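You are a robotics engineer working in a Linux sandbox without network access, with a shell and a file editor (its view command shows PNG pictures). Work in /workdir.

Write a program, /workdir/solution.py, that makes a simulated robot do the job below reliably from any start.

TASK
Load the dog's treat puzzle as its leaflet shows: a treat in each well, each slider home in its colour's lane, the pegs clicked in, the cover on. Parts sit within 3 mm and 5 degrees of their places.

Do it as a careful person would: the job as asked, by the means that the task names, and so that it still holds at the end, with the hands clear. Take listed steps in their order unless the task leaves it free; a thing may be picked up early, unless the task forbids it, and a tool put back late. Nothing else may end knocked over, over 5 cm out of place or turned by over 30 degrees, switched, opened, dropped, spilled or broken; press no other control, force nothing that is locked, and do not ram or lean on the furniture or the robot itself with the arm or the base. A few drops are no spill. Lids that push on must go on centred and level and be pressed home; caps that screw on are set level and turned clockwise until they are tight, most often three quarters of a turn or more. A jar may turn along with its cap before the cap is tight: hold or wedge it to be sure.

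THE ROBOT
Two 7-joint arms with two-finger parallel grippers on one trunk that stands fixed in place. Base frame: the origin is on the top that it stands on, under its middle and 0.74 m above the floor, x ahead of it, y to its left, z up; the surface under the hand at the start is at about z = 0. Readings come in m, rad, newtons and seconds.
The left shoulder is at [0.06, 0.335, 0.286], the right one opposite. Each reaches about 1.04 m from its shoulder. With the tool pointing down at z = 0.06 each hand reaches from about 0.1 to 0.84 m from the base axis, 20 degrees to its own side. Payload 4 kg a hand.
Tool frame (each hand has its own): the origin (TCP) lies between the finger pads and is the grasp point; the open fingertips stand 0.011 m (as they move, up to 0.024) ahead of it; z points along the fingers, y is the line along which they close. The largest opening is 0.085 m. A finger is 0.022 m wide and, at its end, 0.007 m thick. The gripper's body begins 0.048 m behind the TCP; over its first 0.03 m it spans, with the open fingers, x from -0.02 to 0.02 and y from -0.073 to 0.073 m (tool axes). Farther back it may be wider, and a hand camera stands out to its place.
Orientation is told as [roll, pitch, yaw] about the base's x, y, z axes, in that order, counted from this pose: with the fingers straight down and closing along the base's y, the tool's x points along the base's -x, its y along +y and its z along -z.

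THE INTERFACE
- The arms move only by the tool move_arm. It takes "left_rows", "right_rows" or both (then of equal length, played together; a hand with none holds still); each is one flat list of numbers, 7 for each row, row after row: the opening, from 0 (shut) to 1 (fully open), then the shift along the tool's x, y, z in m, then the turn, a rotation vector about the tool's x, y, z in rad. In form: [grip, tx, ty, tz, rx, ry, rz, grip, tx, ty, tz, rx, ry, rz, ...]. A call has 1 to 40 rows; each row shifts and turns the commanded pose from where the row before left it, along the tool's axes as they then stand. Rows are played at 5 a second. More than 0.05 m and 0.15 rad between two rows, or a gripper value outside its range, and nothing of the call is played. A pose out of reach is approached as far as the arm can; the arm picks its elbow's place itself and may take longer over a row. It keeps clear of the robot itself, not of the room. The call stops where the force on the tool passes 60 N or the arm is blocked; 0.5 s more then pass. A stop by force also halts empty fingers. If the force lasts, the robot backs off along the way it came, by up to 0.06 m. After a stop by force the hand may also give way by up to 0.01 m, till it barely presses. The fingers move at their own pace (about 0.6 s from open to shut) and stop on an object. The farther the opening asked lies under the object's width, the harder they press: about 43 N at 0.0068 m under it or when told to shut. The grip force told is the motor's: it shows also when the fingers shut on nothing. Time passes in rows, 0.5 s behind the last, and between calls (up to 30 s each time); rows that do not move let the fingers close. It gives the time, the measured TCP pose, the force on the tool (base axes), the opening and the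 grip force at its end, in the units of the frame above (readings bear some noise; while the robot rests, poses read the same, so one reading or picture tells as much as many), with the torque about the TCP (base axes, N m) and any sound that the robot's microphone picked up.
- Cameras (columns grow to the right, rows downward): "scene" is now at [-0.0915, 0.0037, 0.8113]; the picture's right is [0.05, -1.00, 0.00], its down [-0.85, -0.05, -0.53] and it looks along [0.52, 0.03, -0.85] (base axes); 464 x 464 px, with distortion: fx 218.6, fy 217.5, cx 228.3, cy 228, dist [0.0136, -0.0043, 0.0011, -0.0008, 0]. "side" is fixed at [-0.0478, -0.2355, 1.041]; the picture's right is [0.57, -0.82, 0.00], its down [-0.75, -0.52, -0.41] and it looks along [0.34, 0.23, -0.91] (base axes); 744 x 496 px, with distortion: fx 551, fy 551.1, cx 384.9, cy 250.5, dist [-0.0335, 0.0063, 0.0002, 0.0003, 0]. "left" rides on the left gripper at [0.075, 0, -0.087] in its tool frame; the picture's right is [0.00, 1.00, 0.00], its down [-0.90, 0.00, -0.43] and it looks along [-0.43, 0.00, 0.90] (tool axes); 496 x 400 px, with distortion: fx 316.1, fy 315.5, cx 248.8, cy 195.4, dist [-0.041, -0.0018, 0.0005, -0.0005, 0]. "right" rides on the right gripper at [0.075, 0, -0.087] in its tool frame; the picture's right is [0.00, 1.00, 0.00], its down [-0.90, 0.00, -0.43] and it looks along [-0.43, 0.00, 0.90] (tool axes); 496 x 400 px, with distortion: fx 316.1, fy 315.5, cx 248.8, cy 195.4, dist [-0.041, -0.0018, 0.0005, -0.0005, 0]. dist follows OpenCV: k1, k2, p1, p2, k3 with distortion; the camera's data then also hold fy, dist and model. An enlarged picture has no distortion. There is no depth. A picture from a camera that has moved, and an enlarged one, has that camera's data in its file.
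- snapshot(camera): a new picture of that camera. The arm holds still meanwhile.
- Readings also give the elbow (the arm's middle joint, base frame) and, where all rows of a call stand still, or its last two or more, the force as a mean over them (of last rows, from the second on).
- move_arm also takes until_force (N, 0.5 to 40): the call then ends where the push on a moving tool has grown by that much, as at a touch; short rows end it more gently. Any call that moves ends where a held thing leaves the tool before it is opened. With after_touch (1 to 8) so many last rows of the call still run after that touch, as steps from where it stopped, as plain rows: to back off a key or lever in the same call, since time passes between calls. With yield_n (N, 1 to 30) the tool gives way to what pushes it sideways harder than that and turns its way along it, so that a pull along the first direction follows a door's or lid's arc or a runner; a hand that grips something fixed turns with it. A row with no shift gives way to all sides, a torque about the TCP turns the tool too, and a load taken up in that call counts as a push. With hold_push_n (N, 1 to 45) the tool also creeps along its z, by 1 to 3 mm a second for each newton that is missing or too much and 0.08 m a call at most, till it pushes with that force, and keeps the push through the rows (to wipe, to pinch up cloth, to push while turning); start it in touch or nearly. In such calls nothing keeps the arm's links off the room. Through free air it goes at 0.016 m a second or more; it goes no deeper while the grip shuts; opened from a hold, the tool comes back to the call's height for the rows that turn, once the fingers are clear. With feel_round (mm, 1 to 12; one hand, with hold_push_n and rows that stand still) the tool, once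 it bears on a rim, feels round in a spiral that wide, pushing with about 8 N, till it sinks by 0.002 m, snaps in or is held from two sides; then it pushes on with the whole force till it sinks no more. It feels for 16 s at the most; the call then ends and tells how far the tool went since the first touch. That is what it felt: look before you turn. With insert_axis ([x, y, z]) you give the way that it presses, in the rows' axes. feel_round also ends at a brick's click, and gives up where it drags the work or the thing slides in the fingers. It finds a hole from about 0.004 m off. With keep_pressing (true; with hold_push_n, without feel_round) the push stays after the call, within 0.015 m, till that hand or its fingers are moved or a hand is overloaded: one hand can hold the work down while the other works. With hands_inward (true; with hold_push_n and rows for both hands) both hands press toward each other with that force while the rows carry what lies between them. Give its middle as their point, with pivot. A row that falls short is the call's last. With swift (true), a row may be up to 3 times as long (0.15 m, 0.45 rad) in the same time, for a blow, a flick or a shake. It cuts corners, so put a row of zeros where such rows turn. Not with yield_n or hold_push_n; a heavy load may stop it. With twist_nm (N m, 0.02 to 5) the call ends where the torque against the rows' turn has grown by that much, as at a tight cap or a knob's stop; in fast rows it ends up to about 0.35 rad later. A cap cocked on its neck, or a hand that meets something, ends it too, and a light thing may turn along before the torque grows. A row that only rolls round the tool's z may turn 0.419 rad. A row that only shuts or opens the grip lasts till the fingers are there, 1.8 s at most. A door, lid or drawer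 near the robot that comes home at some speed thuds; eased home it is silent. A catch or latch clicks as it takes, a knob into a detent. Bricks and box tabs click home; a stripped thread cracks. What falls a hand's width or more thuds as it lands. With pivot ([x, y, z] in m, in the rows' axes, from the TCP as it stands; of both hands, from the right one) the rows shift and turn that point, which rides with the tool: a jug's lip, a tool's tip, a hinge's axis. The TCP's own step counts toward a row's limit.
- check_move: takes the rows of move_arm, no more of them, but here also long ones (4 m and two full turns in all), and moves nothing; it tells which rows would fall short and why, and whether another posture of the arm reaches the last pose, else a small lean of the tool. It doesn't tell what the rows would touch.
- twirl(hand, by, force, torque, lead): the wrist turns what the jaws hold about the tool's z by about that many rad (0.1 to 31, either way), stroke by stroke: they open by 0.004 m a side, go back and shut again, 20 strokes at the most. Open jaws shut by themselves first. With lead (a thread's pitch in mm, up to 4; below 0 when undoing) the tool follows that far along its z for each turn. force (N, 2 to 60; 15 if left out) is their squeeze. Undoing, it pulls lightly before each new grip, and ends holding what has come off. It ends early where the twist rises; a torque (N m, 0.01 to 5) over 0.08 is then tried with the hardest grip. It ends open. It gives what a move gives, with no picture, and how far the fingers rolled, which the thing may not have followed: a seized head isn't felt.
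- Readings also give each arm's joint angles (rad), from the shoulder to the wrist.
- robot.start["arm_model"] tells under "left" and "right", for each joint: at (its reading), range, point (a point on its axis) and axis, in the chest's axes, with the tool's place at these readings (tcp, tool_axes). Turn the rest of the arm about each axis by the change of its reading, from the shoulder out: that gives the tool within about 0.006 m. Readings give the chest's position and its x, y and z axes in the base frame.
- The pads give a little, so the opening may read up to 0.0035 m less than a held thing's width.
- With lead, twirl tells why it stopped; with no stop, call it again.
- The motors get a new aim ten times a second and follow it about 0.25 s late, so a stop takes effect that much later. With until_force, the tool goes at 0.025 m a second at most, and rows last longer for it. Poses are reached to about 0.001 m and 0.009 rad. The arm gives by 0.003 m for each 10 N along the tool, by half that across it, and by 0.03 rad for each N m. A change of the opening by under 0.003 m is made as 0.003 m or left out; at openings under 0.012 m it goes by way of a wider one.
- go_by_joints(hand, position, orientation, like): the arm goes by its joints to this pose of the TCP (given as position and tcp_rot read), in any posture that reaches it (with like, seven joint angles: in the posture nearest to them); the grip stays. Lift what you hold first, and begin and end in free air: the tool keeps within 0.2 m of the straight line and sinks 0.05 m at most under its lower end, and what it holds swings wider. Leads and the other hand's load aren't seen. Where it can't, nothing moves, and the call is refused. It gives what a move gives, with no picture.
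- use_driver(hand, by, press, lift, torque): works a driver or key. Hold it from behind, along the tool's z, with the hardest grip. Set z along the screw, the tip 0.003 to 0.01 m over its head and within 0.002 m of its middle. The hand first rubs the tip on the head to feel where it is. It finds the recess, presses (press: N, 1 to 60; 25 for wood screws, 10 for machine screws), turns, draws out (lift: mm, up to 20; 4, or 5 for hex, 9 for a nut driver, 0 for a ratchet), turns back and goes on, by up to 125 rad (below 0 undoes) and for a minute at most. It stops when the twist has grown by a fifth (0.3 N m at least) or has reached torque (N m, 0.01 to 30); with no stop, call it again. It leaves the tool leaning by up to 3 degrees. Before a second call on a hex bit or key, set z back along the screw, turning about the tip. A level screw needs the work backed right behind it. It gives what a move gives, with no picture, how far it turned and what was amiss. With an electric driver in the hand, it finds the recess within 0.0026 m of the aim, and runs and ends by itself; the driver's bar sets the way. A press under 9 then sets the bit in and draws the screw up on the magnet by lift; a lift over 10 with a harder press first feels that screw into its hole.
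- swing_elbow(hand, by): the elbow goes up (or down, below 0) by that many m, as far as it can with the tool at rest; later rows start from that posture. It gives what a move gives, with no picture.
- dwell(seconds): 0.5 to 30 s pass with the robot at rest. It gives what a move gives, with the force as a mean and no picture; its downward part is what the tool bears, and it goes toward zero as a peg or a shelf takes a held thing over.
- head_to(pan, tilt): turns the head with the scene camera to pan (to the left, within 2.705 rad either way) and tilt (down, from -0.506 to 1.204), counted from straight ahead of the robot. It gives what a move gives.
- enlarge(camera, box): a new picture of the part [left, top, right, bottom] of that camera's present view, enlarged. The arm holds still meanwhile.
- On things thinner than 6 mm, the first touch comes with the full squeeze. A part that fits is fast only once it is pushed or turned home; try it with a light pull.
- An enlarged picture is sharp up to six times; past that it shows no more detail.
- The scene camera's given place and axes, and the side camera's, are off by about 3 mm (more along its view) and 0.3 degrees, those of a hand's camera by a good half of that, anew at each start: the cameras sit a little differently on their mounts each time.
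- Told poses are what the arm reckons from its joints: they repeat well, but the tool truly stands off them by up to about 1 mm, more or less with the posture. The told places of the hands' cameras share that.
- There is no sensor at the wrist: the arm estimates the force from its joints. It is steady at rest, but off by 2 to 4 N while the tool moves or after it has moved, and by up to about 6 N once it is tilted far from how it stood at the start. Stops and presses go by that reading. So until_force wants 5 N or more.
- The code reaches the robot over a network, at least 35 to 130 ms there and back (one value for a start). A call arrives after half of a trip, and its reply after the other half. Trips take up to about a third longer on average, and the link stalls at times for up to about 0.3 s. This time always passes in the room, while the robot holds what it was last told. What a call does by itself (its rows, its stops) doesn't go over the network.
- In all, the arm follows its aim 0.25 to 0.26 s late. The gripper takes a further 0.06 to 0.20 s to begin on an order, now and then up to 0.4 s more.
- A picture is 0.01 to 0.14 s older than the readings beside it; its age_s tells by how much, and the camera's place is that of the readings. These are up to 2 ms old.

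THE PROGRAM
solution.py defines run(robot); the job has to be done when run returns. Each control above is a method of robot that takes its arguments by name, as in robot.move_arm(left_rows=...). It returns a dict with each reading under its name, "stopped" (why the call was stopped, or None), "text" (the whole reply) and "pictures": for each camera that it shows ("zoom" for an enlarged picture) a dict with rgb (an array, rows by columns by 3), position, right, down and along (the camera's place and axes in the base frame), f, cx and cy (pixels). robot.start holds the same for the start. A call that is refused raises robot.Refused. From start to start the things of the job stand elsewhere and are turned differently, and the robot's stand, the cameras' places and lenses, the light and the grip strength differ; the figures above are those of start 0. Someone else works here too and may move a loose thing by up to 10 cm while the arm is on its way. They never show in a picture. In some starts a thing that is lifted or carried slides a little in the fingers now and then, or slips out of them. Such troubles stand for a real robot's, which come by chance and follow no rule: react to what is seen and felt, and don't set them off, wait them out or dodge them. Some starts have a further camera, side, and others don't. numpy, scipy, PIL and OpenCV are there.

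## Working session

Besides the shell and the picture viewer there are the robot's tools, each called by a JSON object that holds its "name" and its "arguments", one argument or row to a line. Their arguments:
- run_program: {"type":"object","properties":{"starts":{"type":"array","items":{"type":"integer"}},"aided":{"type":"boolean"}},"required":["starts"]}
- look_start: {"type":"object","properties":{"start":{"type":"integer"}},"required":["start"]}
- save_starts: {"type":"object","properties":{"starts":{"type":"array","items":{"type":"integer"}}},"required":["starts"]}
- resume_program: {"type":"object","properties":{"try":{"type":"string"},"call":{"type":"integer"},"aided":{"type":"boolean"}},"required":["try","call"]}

Start 0 reads:
clock: 0.0
left_position: [0.4148, 0.1999, 0.3066]
left_tcp_rot: [-0.002, -0.002, 0.0]
left_ft_force: [0.0, 0.0, 0.0]
left_ft_torque: [0.0, 0.0, 0.0]
left_width: 0.0853
left_grip_force: 0.0
left_joint angles: [-0.082, 0.216, -0.532, 1.649, 0.113, 1.304, 2.672]
left_elbow: [0.1459, 0.3428, 0.697]
right_position: [0.4291, -0.1655, 0.3459]
right_tcp_rot: [0.0, 0.0, 0.0]
right_ft_force: [0.0, 0.0, 0.0]
right_ft_torque: [0.0, 0.0, 0.0]
right_width: 0.0853
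right_grip_force: 0.1
right_joint angles: [-0.154, 0.309, -0.787, 1.461, 0.218, 1.463, 2.508]
right_elbow: [0.1811, -0.3561, 0.688]
chest position: [-0.0001, -0.0002, 0.2858]
chest axes: [[1.0, 0.0, 0.0], [0.0, 1.0, 0.0], [0.0, 0.0, 1.0]]
head pan, tilt: [0.054, 1.018]
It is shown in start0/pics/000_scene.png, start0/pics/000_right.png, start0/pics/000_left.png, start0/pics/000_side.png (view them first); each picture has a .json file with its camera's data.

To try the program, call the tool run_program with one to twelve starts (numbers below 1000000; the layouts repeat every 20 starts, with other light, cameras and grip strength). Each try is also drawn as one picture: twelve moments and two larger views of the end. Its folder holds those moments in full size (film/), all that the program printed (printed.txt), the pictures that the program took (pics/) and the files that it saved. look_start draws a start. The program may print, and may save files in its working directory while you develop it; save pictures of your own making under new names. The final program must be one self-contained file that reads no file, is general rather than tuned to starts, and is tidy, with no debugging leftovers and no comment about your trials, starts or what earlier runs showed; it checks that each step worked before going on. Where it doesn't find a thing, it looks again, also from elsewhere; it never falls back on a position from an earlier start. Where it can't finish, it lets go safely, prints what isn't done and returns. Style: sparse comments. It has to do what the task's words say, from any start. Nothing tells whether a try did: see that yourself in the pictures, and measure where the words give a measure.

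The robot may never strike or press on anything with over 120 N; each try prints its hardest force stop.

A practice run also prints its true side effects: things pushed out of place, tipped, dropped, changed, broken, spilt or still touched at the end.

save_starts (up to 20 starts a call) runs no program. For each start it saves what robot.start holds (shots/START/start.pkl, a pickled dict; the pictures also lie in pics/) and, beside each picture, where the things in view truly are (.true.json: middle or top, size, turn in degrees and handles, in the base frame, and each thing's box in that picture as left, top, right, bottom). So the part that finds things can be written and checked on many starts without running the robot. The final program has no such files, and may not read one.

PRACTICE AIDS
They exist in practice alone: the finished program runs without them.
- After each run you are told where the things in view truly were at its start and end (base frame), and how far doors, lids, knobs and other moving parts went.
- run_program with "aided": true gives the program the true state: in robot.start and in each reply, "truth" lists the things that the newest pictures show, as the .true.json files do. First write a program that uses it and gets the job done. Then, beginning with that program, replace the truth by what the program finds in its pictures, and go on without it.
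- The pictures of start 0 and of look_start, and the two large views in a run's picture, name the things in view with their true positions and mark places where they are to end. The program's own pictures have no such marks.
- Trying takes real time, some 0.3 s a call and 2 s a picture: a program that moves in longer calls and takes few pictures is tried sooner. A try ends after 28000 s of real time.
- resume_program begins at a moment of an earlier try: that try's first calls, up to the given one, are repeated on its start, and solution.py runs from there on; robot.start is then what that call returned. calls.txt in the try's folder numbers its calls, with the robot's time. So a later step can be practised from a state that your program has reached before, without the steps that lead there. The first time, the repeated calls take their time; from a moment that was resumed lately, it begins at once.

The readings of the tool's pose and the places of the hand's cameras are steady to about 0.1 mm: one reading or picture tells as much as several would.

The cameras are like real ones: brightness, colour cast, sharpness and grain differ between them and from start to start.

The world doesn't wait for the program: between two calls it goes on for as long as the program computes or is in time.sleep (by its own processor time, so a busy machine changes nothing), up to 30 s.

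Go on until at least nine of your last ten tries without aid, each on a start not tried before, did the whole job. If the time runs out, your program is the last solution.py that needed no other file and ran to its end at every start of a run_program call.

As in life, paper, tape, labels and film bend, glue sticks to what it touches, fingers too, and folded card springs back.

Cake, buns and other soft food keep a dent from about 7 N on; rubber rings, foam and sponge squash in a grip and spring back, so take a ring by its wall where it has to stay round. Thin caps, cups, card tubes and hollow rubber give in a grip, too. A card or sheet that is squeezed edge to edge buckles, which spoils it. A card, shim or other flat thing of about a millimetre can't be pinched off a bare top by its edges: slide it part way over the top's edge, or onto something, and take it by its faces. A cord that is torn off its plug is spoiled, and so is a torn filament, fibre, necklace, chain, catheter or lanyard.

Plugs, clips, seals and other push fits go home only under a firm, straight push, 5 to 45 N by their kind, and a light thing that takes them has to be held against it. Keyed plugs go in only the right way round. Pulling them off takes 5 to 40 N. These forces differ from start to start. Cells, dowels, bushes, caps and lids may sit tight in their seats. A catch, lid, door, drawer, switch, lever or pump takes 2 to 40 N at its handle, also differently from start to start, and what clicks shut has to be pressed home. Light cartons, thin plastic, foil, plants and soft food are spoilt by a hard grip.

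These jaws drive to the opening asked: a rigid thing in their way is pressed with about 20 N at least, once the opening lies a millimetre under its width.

```bash
cd /workdir; ls -laR . | head -60; cat start0/pics/*.json; nproc; free -g; python3 -c "import cv2, numpy, scipy; print(cv2.__version__, numpy.__version__, scipy.__version__)"
```

```text
.:
total 16
drwxr-xr-x  4 agent agent 4096 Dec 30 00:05 .
drwxr-xr-x 22 root  root  4096 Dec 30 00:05 ..
drwxr-xr-x  2 agent agent 4096 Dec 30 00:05 pics
drwxr-xr-x  3 agent agent 4096 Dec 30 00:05 start0

./pics:
total 8
drwxr-xr-x 2 agent agent 4096 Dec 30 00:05 .
drwxr-xr-x 4 agent agent 4096 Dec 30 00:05 ..

./start0:
total 12
drwxr-xr-x 3 agent agent 4096 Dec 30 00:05 .
drwxr-xr-x 4 agent agent 4096 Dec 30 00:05 ..
drwxr-xr-x 2 agent agent 4096 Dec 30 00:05 pics

./start0/pics:
total 1480
drwxr-xr-x 2 agent agent   4096 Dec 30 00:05 .
drwxr-xr-x 3 agent agent   4096 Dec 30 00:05 ..
-rw-r--r-- 1 agent agent    275 Jan  1  1970 000_left.json
-rw-r--r-- 1 agent agent 289467 Jan  1  1970 000_left.png
-rw-r--r-- 1 agent agent    275 Jan  1  1970 000_right.json
-rw-r--r-- 1 agent agent 256854 Jan  1  1970 000_right.png
-rw-r--r-- 1 agent agent    278 Jan  1  1970 000_scene.json
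-rw-r--r-- 1 agent agent 361495 Jan  1  1970 000_scene.png
-rw-r--r-- 1 agent agent    274 Jan  1  1970 000_side.json
-rw-r--r-- 1 agent agent 575082 Jan  1  1970 000_side.png
{"position": [0.3406, 0.1987, 0.3937], "right": [-0.0023, 1.0, -0.0015], "down": [0.9013, 0.0027, 0.4332], "along": [0.4332, -0.0004, -0.9013], "f": 316.1, "cx": 248.8, "cy": 195.4, "fy": 315.5, "dist": [-0.041, -0.0018, 0.0005, -0.0005, 0], "model": "radial", "age_s": 0.02}{"position": [0.354, -0.1648, 0.4322], "right": [-0.0017, 1.0, -0.0003], "down": [0.9023, 0.0017, 0.4312], "along": [0.4312, 0.0004, -0.9023], "f": 316.1, "cx": 248.8, "cy": 195.4, "fy": 315.5, "dist": [-0.041, -0.0018, 0.0005, -0.0005, 0], "model": "radial", "age_s": 0.029}{"position": [-0.0915, 0.0037, 0.8113], "right": [0.0543, -0.9985, 0.0], "down": [-0.8494, -0.0462, -0.5257], "along": [0.5249, 0.0285, -0.8507], "f": 218.6, "cx": 228.3, "cy": 228.0, "fy": 217.5, "dist": [0.0136, -0.0043, 0.0011, -0.0008, 0], "model": "radial", "age_s": 0.032}{"position": [-0.0478, -0.2355, 1.041], "right": [0.5676, -0.8233, 0.0], "down": [-0.752, -0.5184, -0.407], "along": [0.3351, 0.231, -0.9134], "f": 551.0, "cx": 384.9, "cy": 250.5, "fy": 551.1, "dist": [-0.0335, 0.0063, 0.0002, 0.0003, 0], "model": "radial", "age_s": 0.078}2
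               total        used        free      shared  buff/cache   available
Mem:               3           0           3           0           0           3
Swap:              0           0           0
4.12.0 2.3.5 1.16.1
```

View /workdir/start0/pics/000_scene.png

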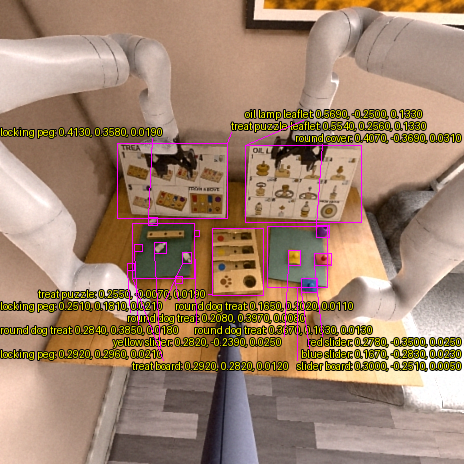

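View /workdir/start0/pics/000_side.png

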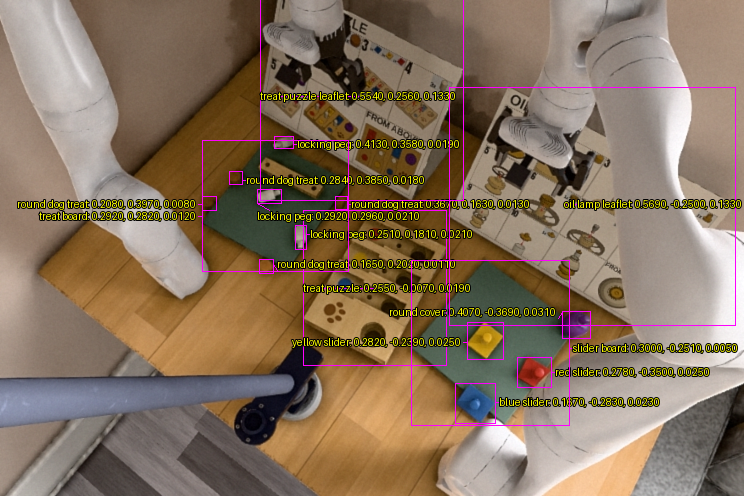

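View /workdir/start0/pics/000_left.png

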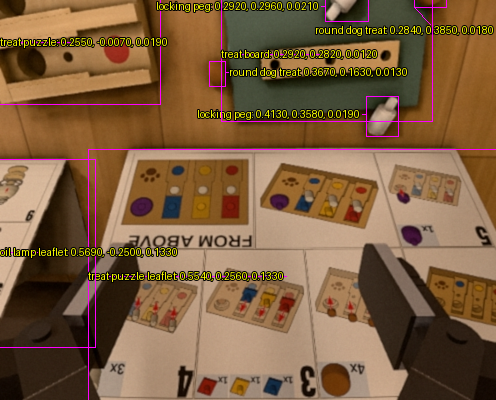

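View /workdir/start0/pics/000_right.png

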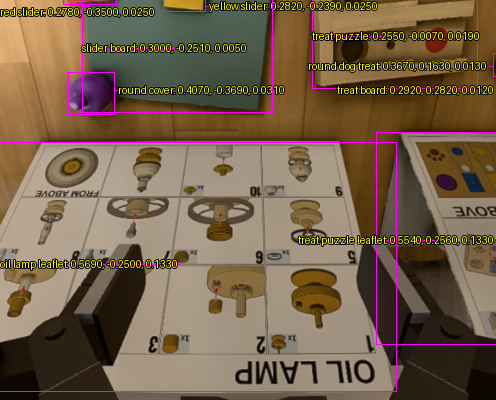

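{"name": "save_starts", "arguments": {
  "starts": [0,1,2,3,4,5,6,7,8,9,10,11,12,13,14,15,16,17,18,19]
}}

```text
shots/0: start.pkl, pics/000_scene.true.json, pics/000_right.true.json, pics/000_left.true.json, pics/000_side.true.json
shots/1: start.pkl, pics/000_scene.true.json, pics/000_right.true.json, pics/000_left.true.json, pics/000_side.true.json
shots/2: start.pkl, pics/000_scene.true.json, pics/000_right.true.json, pics/000_left.true.json, pics/000_side.true.json
shots/3: start.pkl, pics/000_scene.true.json, pics/000_right.true.json, pics/000_left.true.json, pics/000_side.true.json
shots/4: start.pkl, pics/000_scene.true.json, pics/000_right.true.json, pics/000_left.true.json, pics/000_side.true.json
shots/5: start.pkl, pics/000_scene.true.json, pics/000_right.true.json, pics/000_left.true.json, pics/000_side.true.json
shots/6: start.pkl, pics/000_scene.true.json, pics/000_right.true.json, pics/000_left.true.json, pics/000_side.true.json
shots/7: start.pkl, pics/000_scene.true.json, pics/000_right.true.json, pics/000_left.true.json, pics/000_side.true.json
shots/8: start.pkl, pics/000_scene.true.json, pics/000_right.true.json, pics/000_left.true.json, pics/000_side.true.json
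shots/9: start.pkl, pics/000_scene.true.json, pics/000_right.true.json, pics/000_left.true.json, pics/000_side.true.json
shots/10: start.pkl, pics/000_scene.true.json, pics/000_right.true.json, pics/000_left.true.json, pics/000_side.true.json
shots/11: start.pkl, pics/000_scene.true.json, pics/000_right.true.json, pics/000_left.true.json, pics/000_side.true.json
shots/12: start.pkl, pics/000_scene.true.json, pics/000_right.true.json, pics/000_left.true.json, pics/000_side.true.json
shots/13: start.pkl, pics/000_scene.true.json, pics/000_right.true.json, pics/000_left.true.json, pics/000_side.true.json
shots/14: start.pkl, pics/000_scene.true.json, pics/000_right.true.json, pics/000_left.true.json, pics/000_side.true.json
shots/15: start.pkl, pics/000_scene.true.json, pics/000_right.true.json, pics/000_left.true.json, pics/000_side.true.json
shots/16: start.pkl, pics/000_scene.true.json, pics/000_right.true.json, pics/000_left.true.json, pics/000_side.true.json
shots/17: start.pkl, pics/000_scene.true.json, pics/000_right.true.json, pics/000_left.true.json, pics/000_side.true.json
shots/18: start.pkl, pics/000_scene.true.json, pics/000_right.true.json, pics/000_left.true.json, pics/000_side.true.json
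shots/19: start.pkl, pics/000_scene.true.json, pics/000_right.true.json, pics/000_left.true.json, pics/000_side.true.json
```

```bash
cd /workdir; ls shots/0 shots/0/pics; cat shots/0/pics/000_scene.true.json; echo; python3 -c "
import pickle
d=pickle.load(open('shots/0/start.pkl','rb'))
for k,v in d.items():
    if k=='pictures':
        for c,p in v.items(): print(c,{a:(b if a!='rgb' else b.shape) for a,b in p.items()})
    else: print(k,repr(v))
"
```

```text
shots/0:
pics
start.pkl

shots/0/pics:
000_left.json
000_left.png
000_left.true.json
000_right.json
000_right.png
000_right.true.json
000_scene.json
000_scene.png
000_scene.true.json
000_side.json
000_side.png
000_side.true.json
{"time_s": 0.0, "things": [{"name": "treat puzzle", "centre": [0.255, -0.007, 0.019], "size": [0.26, 0.175, 0.038], "yaw": -173.0, "tilt": 0, "foot_top_z": [0.0, 0.038], "box": [212, 228, 263, 295]}, {"name": "round dog treat", "centre": [0.165, 0.202, 0.011], "size": [0.026, 0.026, 0.016], "yaw": 143.0, "tilt": 20, "foot_top_z": [-0.003, 0.025], "box": [175, 276, 182, 283]}, {"name": "round dog treat", "centre": [0.208, 0.397, 0.008], "size": [0.026, 0.026, 0.016], "yaw": 21.0, "tilt": 0, "foot_top_z": [0.0, 0.016], "box": [127, 263, 134, 270]}, {"name": "round dog treat", "centre": [0.367, 0.163, 0.013], "size": [0.026, 0.026, 0.016], "yaw": 6.0, "tilt": 90, "foot_top_z": [-0.003, 0.029], "box": [194, 230, 199, 236]}, {"name": "round dog treat", "centre": [0.284, 0.385, 0.018], "size": [0.026, 0.026, 0.016], "yaw": 30.0, "tilt": 0, "foot_top_z": [0.01, 0.026], "box": [134, 244, 142, 251]}, {"name": "red slider", "centre": [0.278, -0.35, 0.025], "size": [0.045, 0.056, 0.03], "yaw": 2.0, "tilt": 0, "foot_top_z": [0.01, 0.04], "box": [314, 253, 331, 265]}, {"name": "yellow slider", "centre":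 [0.282, -0.239, 0.025], "size": [0.045, 0.056, 0.03], "yaw": 84.0, "tilt": 0, "foot_top_z": [0.01, 0.04], "box": [288, 250, 300, 265]}, {"name": "blue slider", "centre": [0.167, -0.283, 0.023], "size": [0.045, 0.056, 0.03], "yaw": -4.0, "tilt": 22, "foot_top_z": [0.0, 0.045], "box": [301, 278, 317, 292]}, {"name": "round cover", "centre": [0.407, -0.369, 0.031], "size": [0.047, 0.047, 0.049], "yaw": 86.0, "tilt": 20, "foot_top_z": [-0.004, 0.065], "box": [316, 225, 329, 237]}, {"name": "locking peg", "centre": [0.251, 0.181, 0.021], "size": [0.022, 0.022, 0.048], "yaw": 168.0, "tilt": 90, "foot_top_z": [0.01, 0.032], "box": [182, 252, 191, 263]}, {"name": "locking peg", "centre": [0.292, 0.296, 0.021], "size": [0.022, 0.022, 0.048], "yaw": -8.0, "tilt": 90, "foot_top_z": [0.01, 0.032], "box": [154, 242, 166, 253]}, {"name": "locking peg", "centre": [0.413, 0.358, 0.019], "size": [0.022, 0.022, 0.048], "yaw": 29.0, "tilt": 116, "foot_top_z": [-0.005, 0.042], "box": [148, 217, 157, 225]}, {"name": "treat puzzle leaflet", "centre": [0.554, 0.256, 0.133], "size": [0.42, 0.193, 0.265], "yaw": -90.0, "tilt": 0, "foot_top_z": [0.0, 0.265], "box": [117, 143, 227, 218]}, {"name": "oil lamp leaflet", "centre": [0.569, -0.25, 0.133], "size": [0.42, 0.193, 0.265], "yaw": -90.0, "tilt": 0, "foot_top_z": [0.0, 0.265], "box": [245, 145, 361, 222]}, {"name": "treat board", "centre": [0.292, 0.282, 0.012], "size": [0.22, 0.24, 0.024], "yaw": -85.0, "tilt": 0, "foot_top_z": [0.0, 0.024], "box": [132, 223, 194, 278]}, {"name": "slider board", "centre": [0.3, -0.251, 0.005], "size": [0.22, 0.24, 0.01], "yaw": -96.0, "tilt": 0, "foot_top_z": [0.0, 0.01], "box": [267, 226, 327, 287]}]}
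stopped None
text 'clock: 0.0\nleft_position: [0.4148, 0.1999, 0.3066]\nleft_tcp_rot: [-0.002, -0.002, 0.0]\nleft_ft_force: [0.0, 0.0, 0.0]\nleft_ft_torque: [0.0, 0.0, 0.0]\nleft_width: 0.0853\nleft_grip_force: 0.0\nleft_joint angles: [-0.082, 0.216, -0.532, 1.649, 0.113, 1.304, 2.672]\nleft_elbow: [0.1459, 0.3428, 0.697]\nright_position: [0.4291, -0.1655, 0.3459]\nright_tcp_rot: [0.0, 0.0, 0.0]\nright_ft_force: [0.0, 0.0, 0.0]\nright_ft_torque: [0.0, 0.0, 0.0]\nright_width: 0.0853\nright_grip_force: 0.1\nright_joint angles: [-0.154, 0.309, -0.787, 1.461, 0.218, 1.463, 2.508]\nright_elbow: [0.1811, -0.3561, 0.688]\nchest position: [-0.0001, -0.0002, 0.2858]\nchest axes: [[1.0, 0.0, 0.0], [0.0, 1.0, 0.0], [0.0, 0.0, 1.0]]\nhead pan, tilt: [0.054, 1.018]'
clock 0.0
left_position [0.4148, 0.1999, 0.3066]
left_tcp_rot [-0.002, -0.002, 0.0]
left_ft_force [0.0, 0.0, 0.0]
left_ft_torque [0.0, 0.0, 0.0]
left_width 0.0853
left_grip_force 0.0
left_joint angles [-0.082, 0.216, -0.532, 1.649, 0.113, 1.304, 2.672]
left_elbow [0.1459, 0.3428, 0.697]
right_position [0.4291, -0.1655, 0.3459]
right_tcp_rot [0.0, 0.0, 0.0]
right_ft_force [0.0, 0.0, 0.0]
right_ft_torque [0.0, 0.0, 0.0]
right_width 0.0853
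right_grip_force 0.1
right_joint angles [-0.154, 0.309, -0.787, 1.461, 0.218, 1.463, 2.508]
right_elbow [0.1811, -0.3561, 0.688]
chest position [-0.0001, -0.0002, 0.2858]
chest axes [[1.0, 0.0, 0.0], [0.0, 1.0, 0.0], [0.0, 0.0, 1.0]]
head pan, tilt [0.054, 1.018]
scene {'position': array([-0.0915,  0.0037,  0.8113]), 'right': array([ 0.0543, -0.9985,  0.    ]), 'down': array([-0.8494, -0.0462, -0.5257]), 'along': array([ 0.5249,  0.0285, -0.8507]), 'f': 218.6, 'cx': 228.3, 'cy': 228.0, 'fy': 217.5, 'dist': array([ 0.0136, -0.0043,  0.0011, -0.0008,  0.    ]), 'model': 'radial', 'age_s': 0.032, 'rgb': (464, 464, 3)}
right {'position': array([ 0.354 , -0.1648,  0.4322]), 'right': array([-1.7e-03,  1.0e+00, -3.0e-04]), 'down': array([0.9023, 0.0017, 0.4312]), 'along': array([ 4.312e-01,  4.000e-04, -9.023e-01]), 'f': 316.1, 'cx': 248.8, 'cy': 195.4, 'fy': 315.5, 'dist': array([-0.041 , -0.0018,  0.0005, -0.0005,  0.    ]), 'model': 'radial', 'age_s': 0.029, 'rgb': (400, 496, 3)}
left {'position': array([0.3406, 0.1987, 0.3937]), 'right': array([-0.0023,  1.    , -0.0015]), 'down': array([0.9013, 0.0027, 0.4332]), 'along': array([ 4.332e-01, -4.000e-04, -9.013e-01]), 'f': 316.1, 'cx': 248.8, 'cy': 195.4, 'fy': 315.5, 'dist': array([-0.041 , -0.0018,  0.0005, -0.0005,  0.    ]), 'model': 'radial', 'age_s': 0.02, 'rgb': (400, 496, 3)}
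side {'position': array([-0.0478, -0.2355,  1.041 ]), 'right': array([ 0.5676, -0.8233,  0.    ]), 'down': array([-0.752 , -0.5184, -0.407 ]), 'along': array([ 0.3351,  0.231 , -0.9134]), 'f': 551.0, 'cx': 384.9, 'cy': 250.5, 'fy': 551.1, 'dist': array([-0.0335,  0.0063,  0.0002,  0.0003,  0.    ]), 'model': 'radial', 'age_s': 0.078, 'rgb': (496, 744, 3)}
arm_model {'left': {'at': [-0.08238, 0.21625, -0.53233, 1.64951, 0.1131, 1.30411, 2.67227], 'range': [[-3.05433, 3.05433], [-2.19911, 2.19911], [-3.05433, 3.05433], [0.03491, 2.53073], [-3.05433, 3.05433], [-2.04204, 2.04204], [-3.05433, 3.05433]], 'point': [[0.06, 0.33, -0.1283], [0.0596, 0.3354, 0.0], [0.104, 0.3454, 0.2055], [0.1463, 0.3434, 0.4117], [0.3231, 0.2467, 0.358], [0.4142, 0.2003, 0.3303], [0.4145, 0.2, 0.1628]], 'axis': [[0.0, 0.0, -1.0], [-0.0823, 0.9966, 0.0], [0.2138, 0.0177, 0.9767], [0.423, 0.8996, -0.1089], [0.861, -0.4365, -0.2612], [0.4522, 0.8919, 0.0001], [0.0022, -0.001, -1.0]], 'slides': [False, False, False, False, False, False, False], 'tcp': [0.4148, 0.1998, 0.0208], 'tool_axes': [[-1.0, -0.0001, -0.0022], [-0.0001, 1.0, -0.001], [0.0022, -0.001, -1.0]]}, 'right': {'at': [-0.15307, 0.3084, -0.78679, 1.46084, 0.21782, 1.46189, 2.50804], 'range': [[-3.05433, 3.05433], [-2.19911, 2.19911], [-3.05433, 3.05433], [0.03491, 2.53073], [-3.05433, 3.05433], [-2.04204, 2.04204], [-3.05433, 3.05433]], 'point': [[0.06, -0.33, -0.1283], [0.0592, -0.3353, 0.0], [0.1213, -0.3514, 0.2005], [0.1809, -0.356, 0.4023], [0.3443, -0.2282, 0.3811], [0.4291, -0.1657, 0.3696], [0.429, -0.1655, 0.2021]], 'axis': [[0.0, 0.0, 1.0], [0.1525, 0.9883, 0.0], [-0.3, 0.0463, -0.9528], [-0.5591, 0.8007, 0.2149], [-0.8012, -0.5885, 0.1085], [-0.592, 0.8059, 0.0002], [-0.0001, -0.0003, 1.0]], 'slides': [False, False, False, False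, False, False, False], 'tcp': [0.429, -0.1655, 0.0601], 'tool_axes': [[-1.0, 0.0, -0.0001], [0.0, 1.0, 0.0003], [0.0001, 0.0003, -1.0]]}}
```

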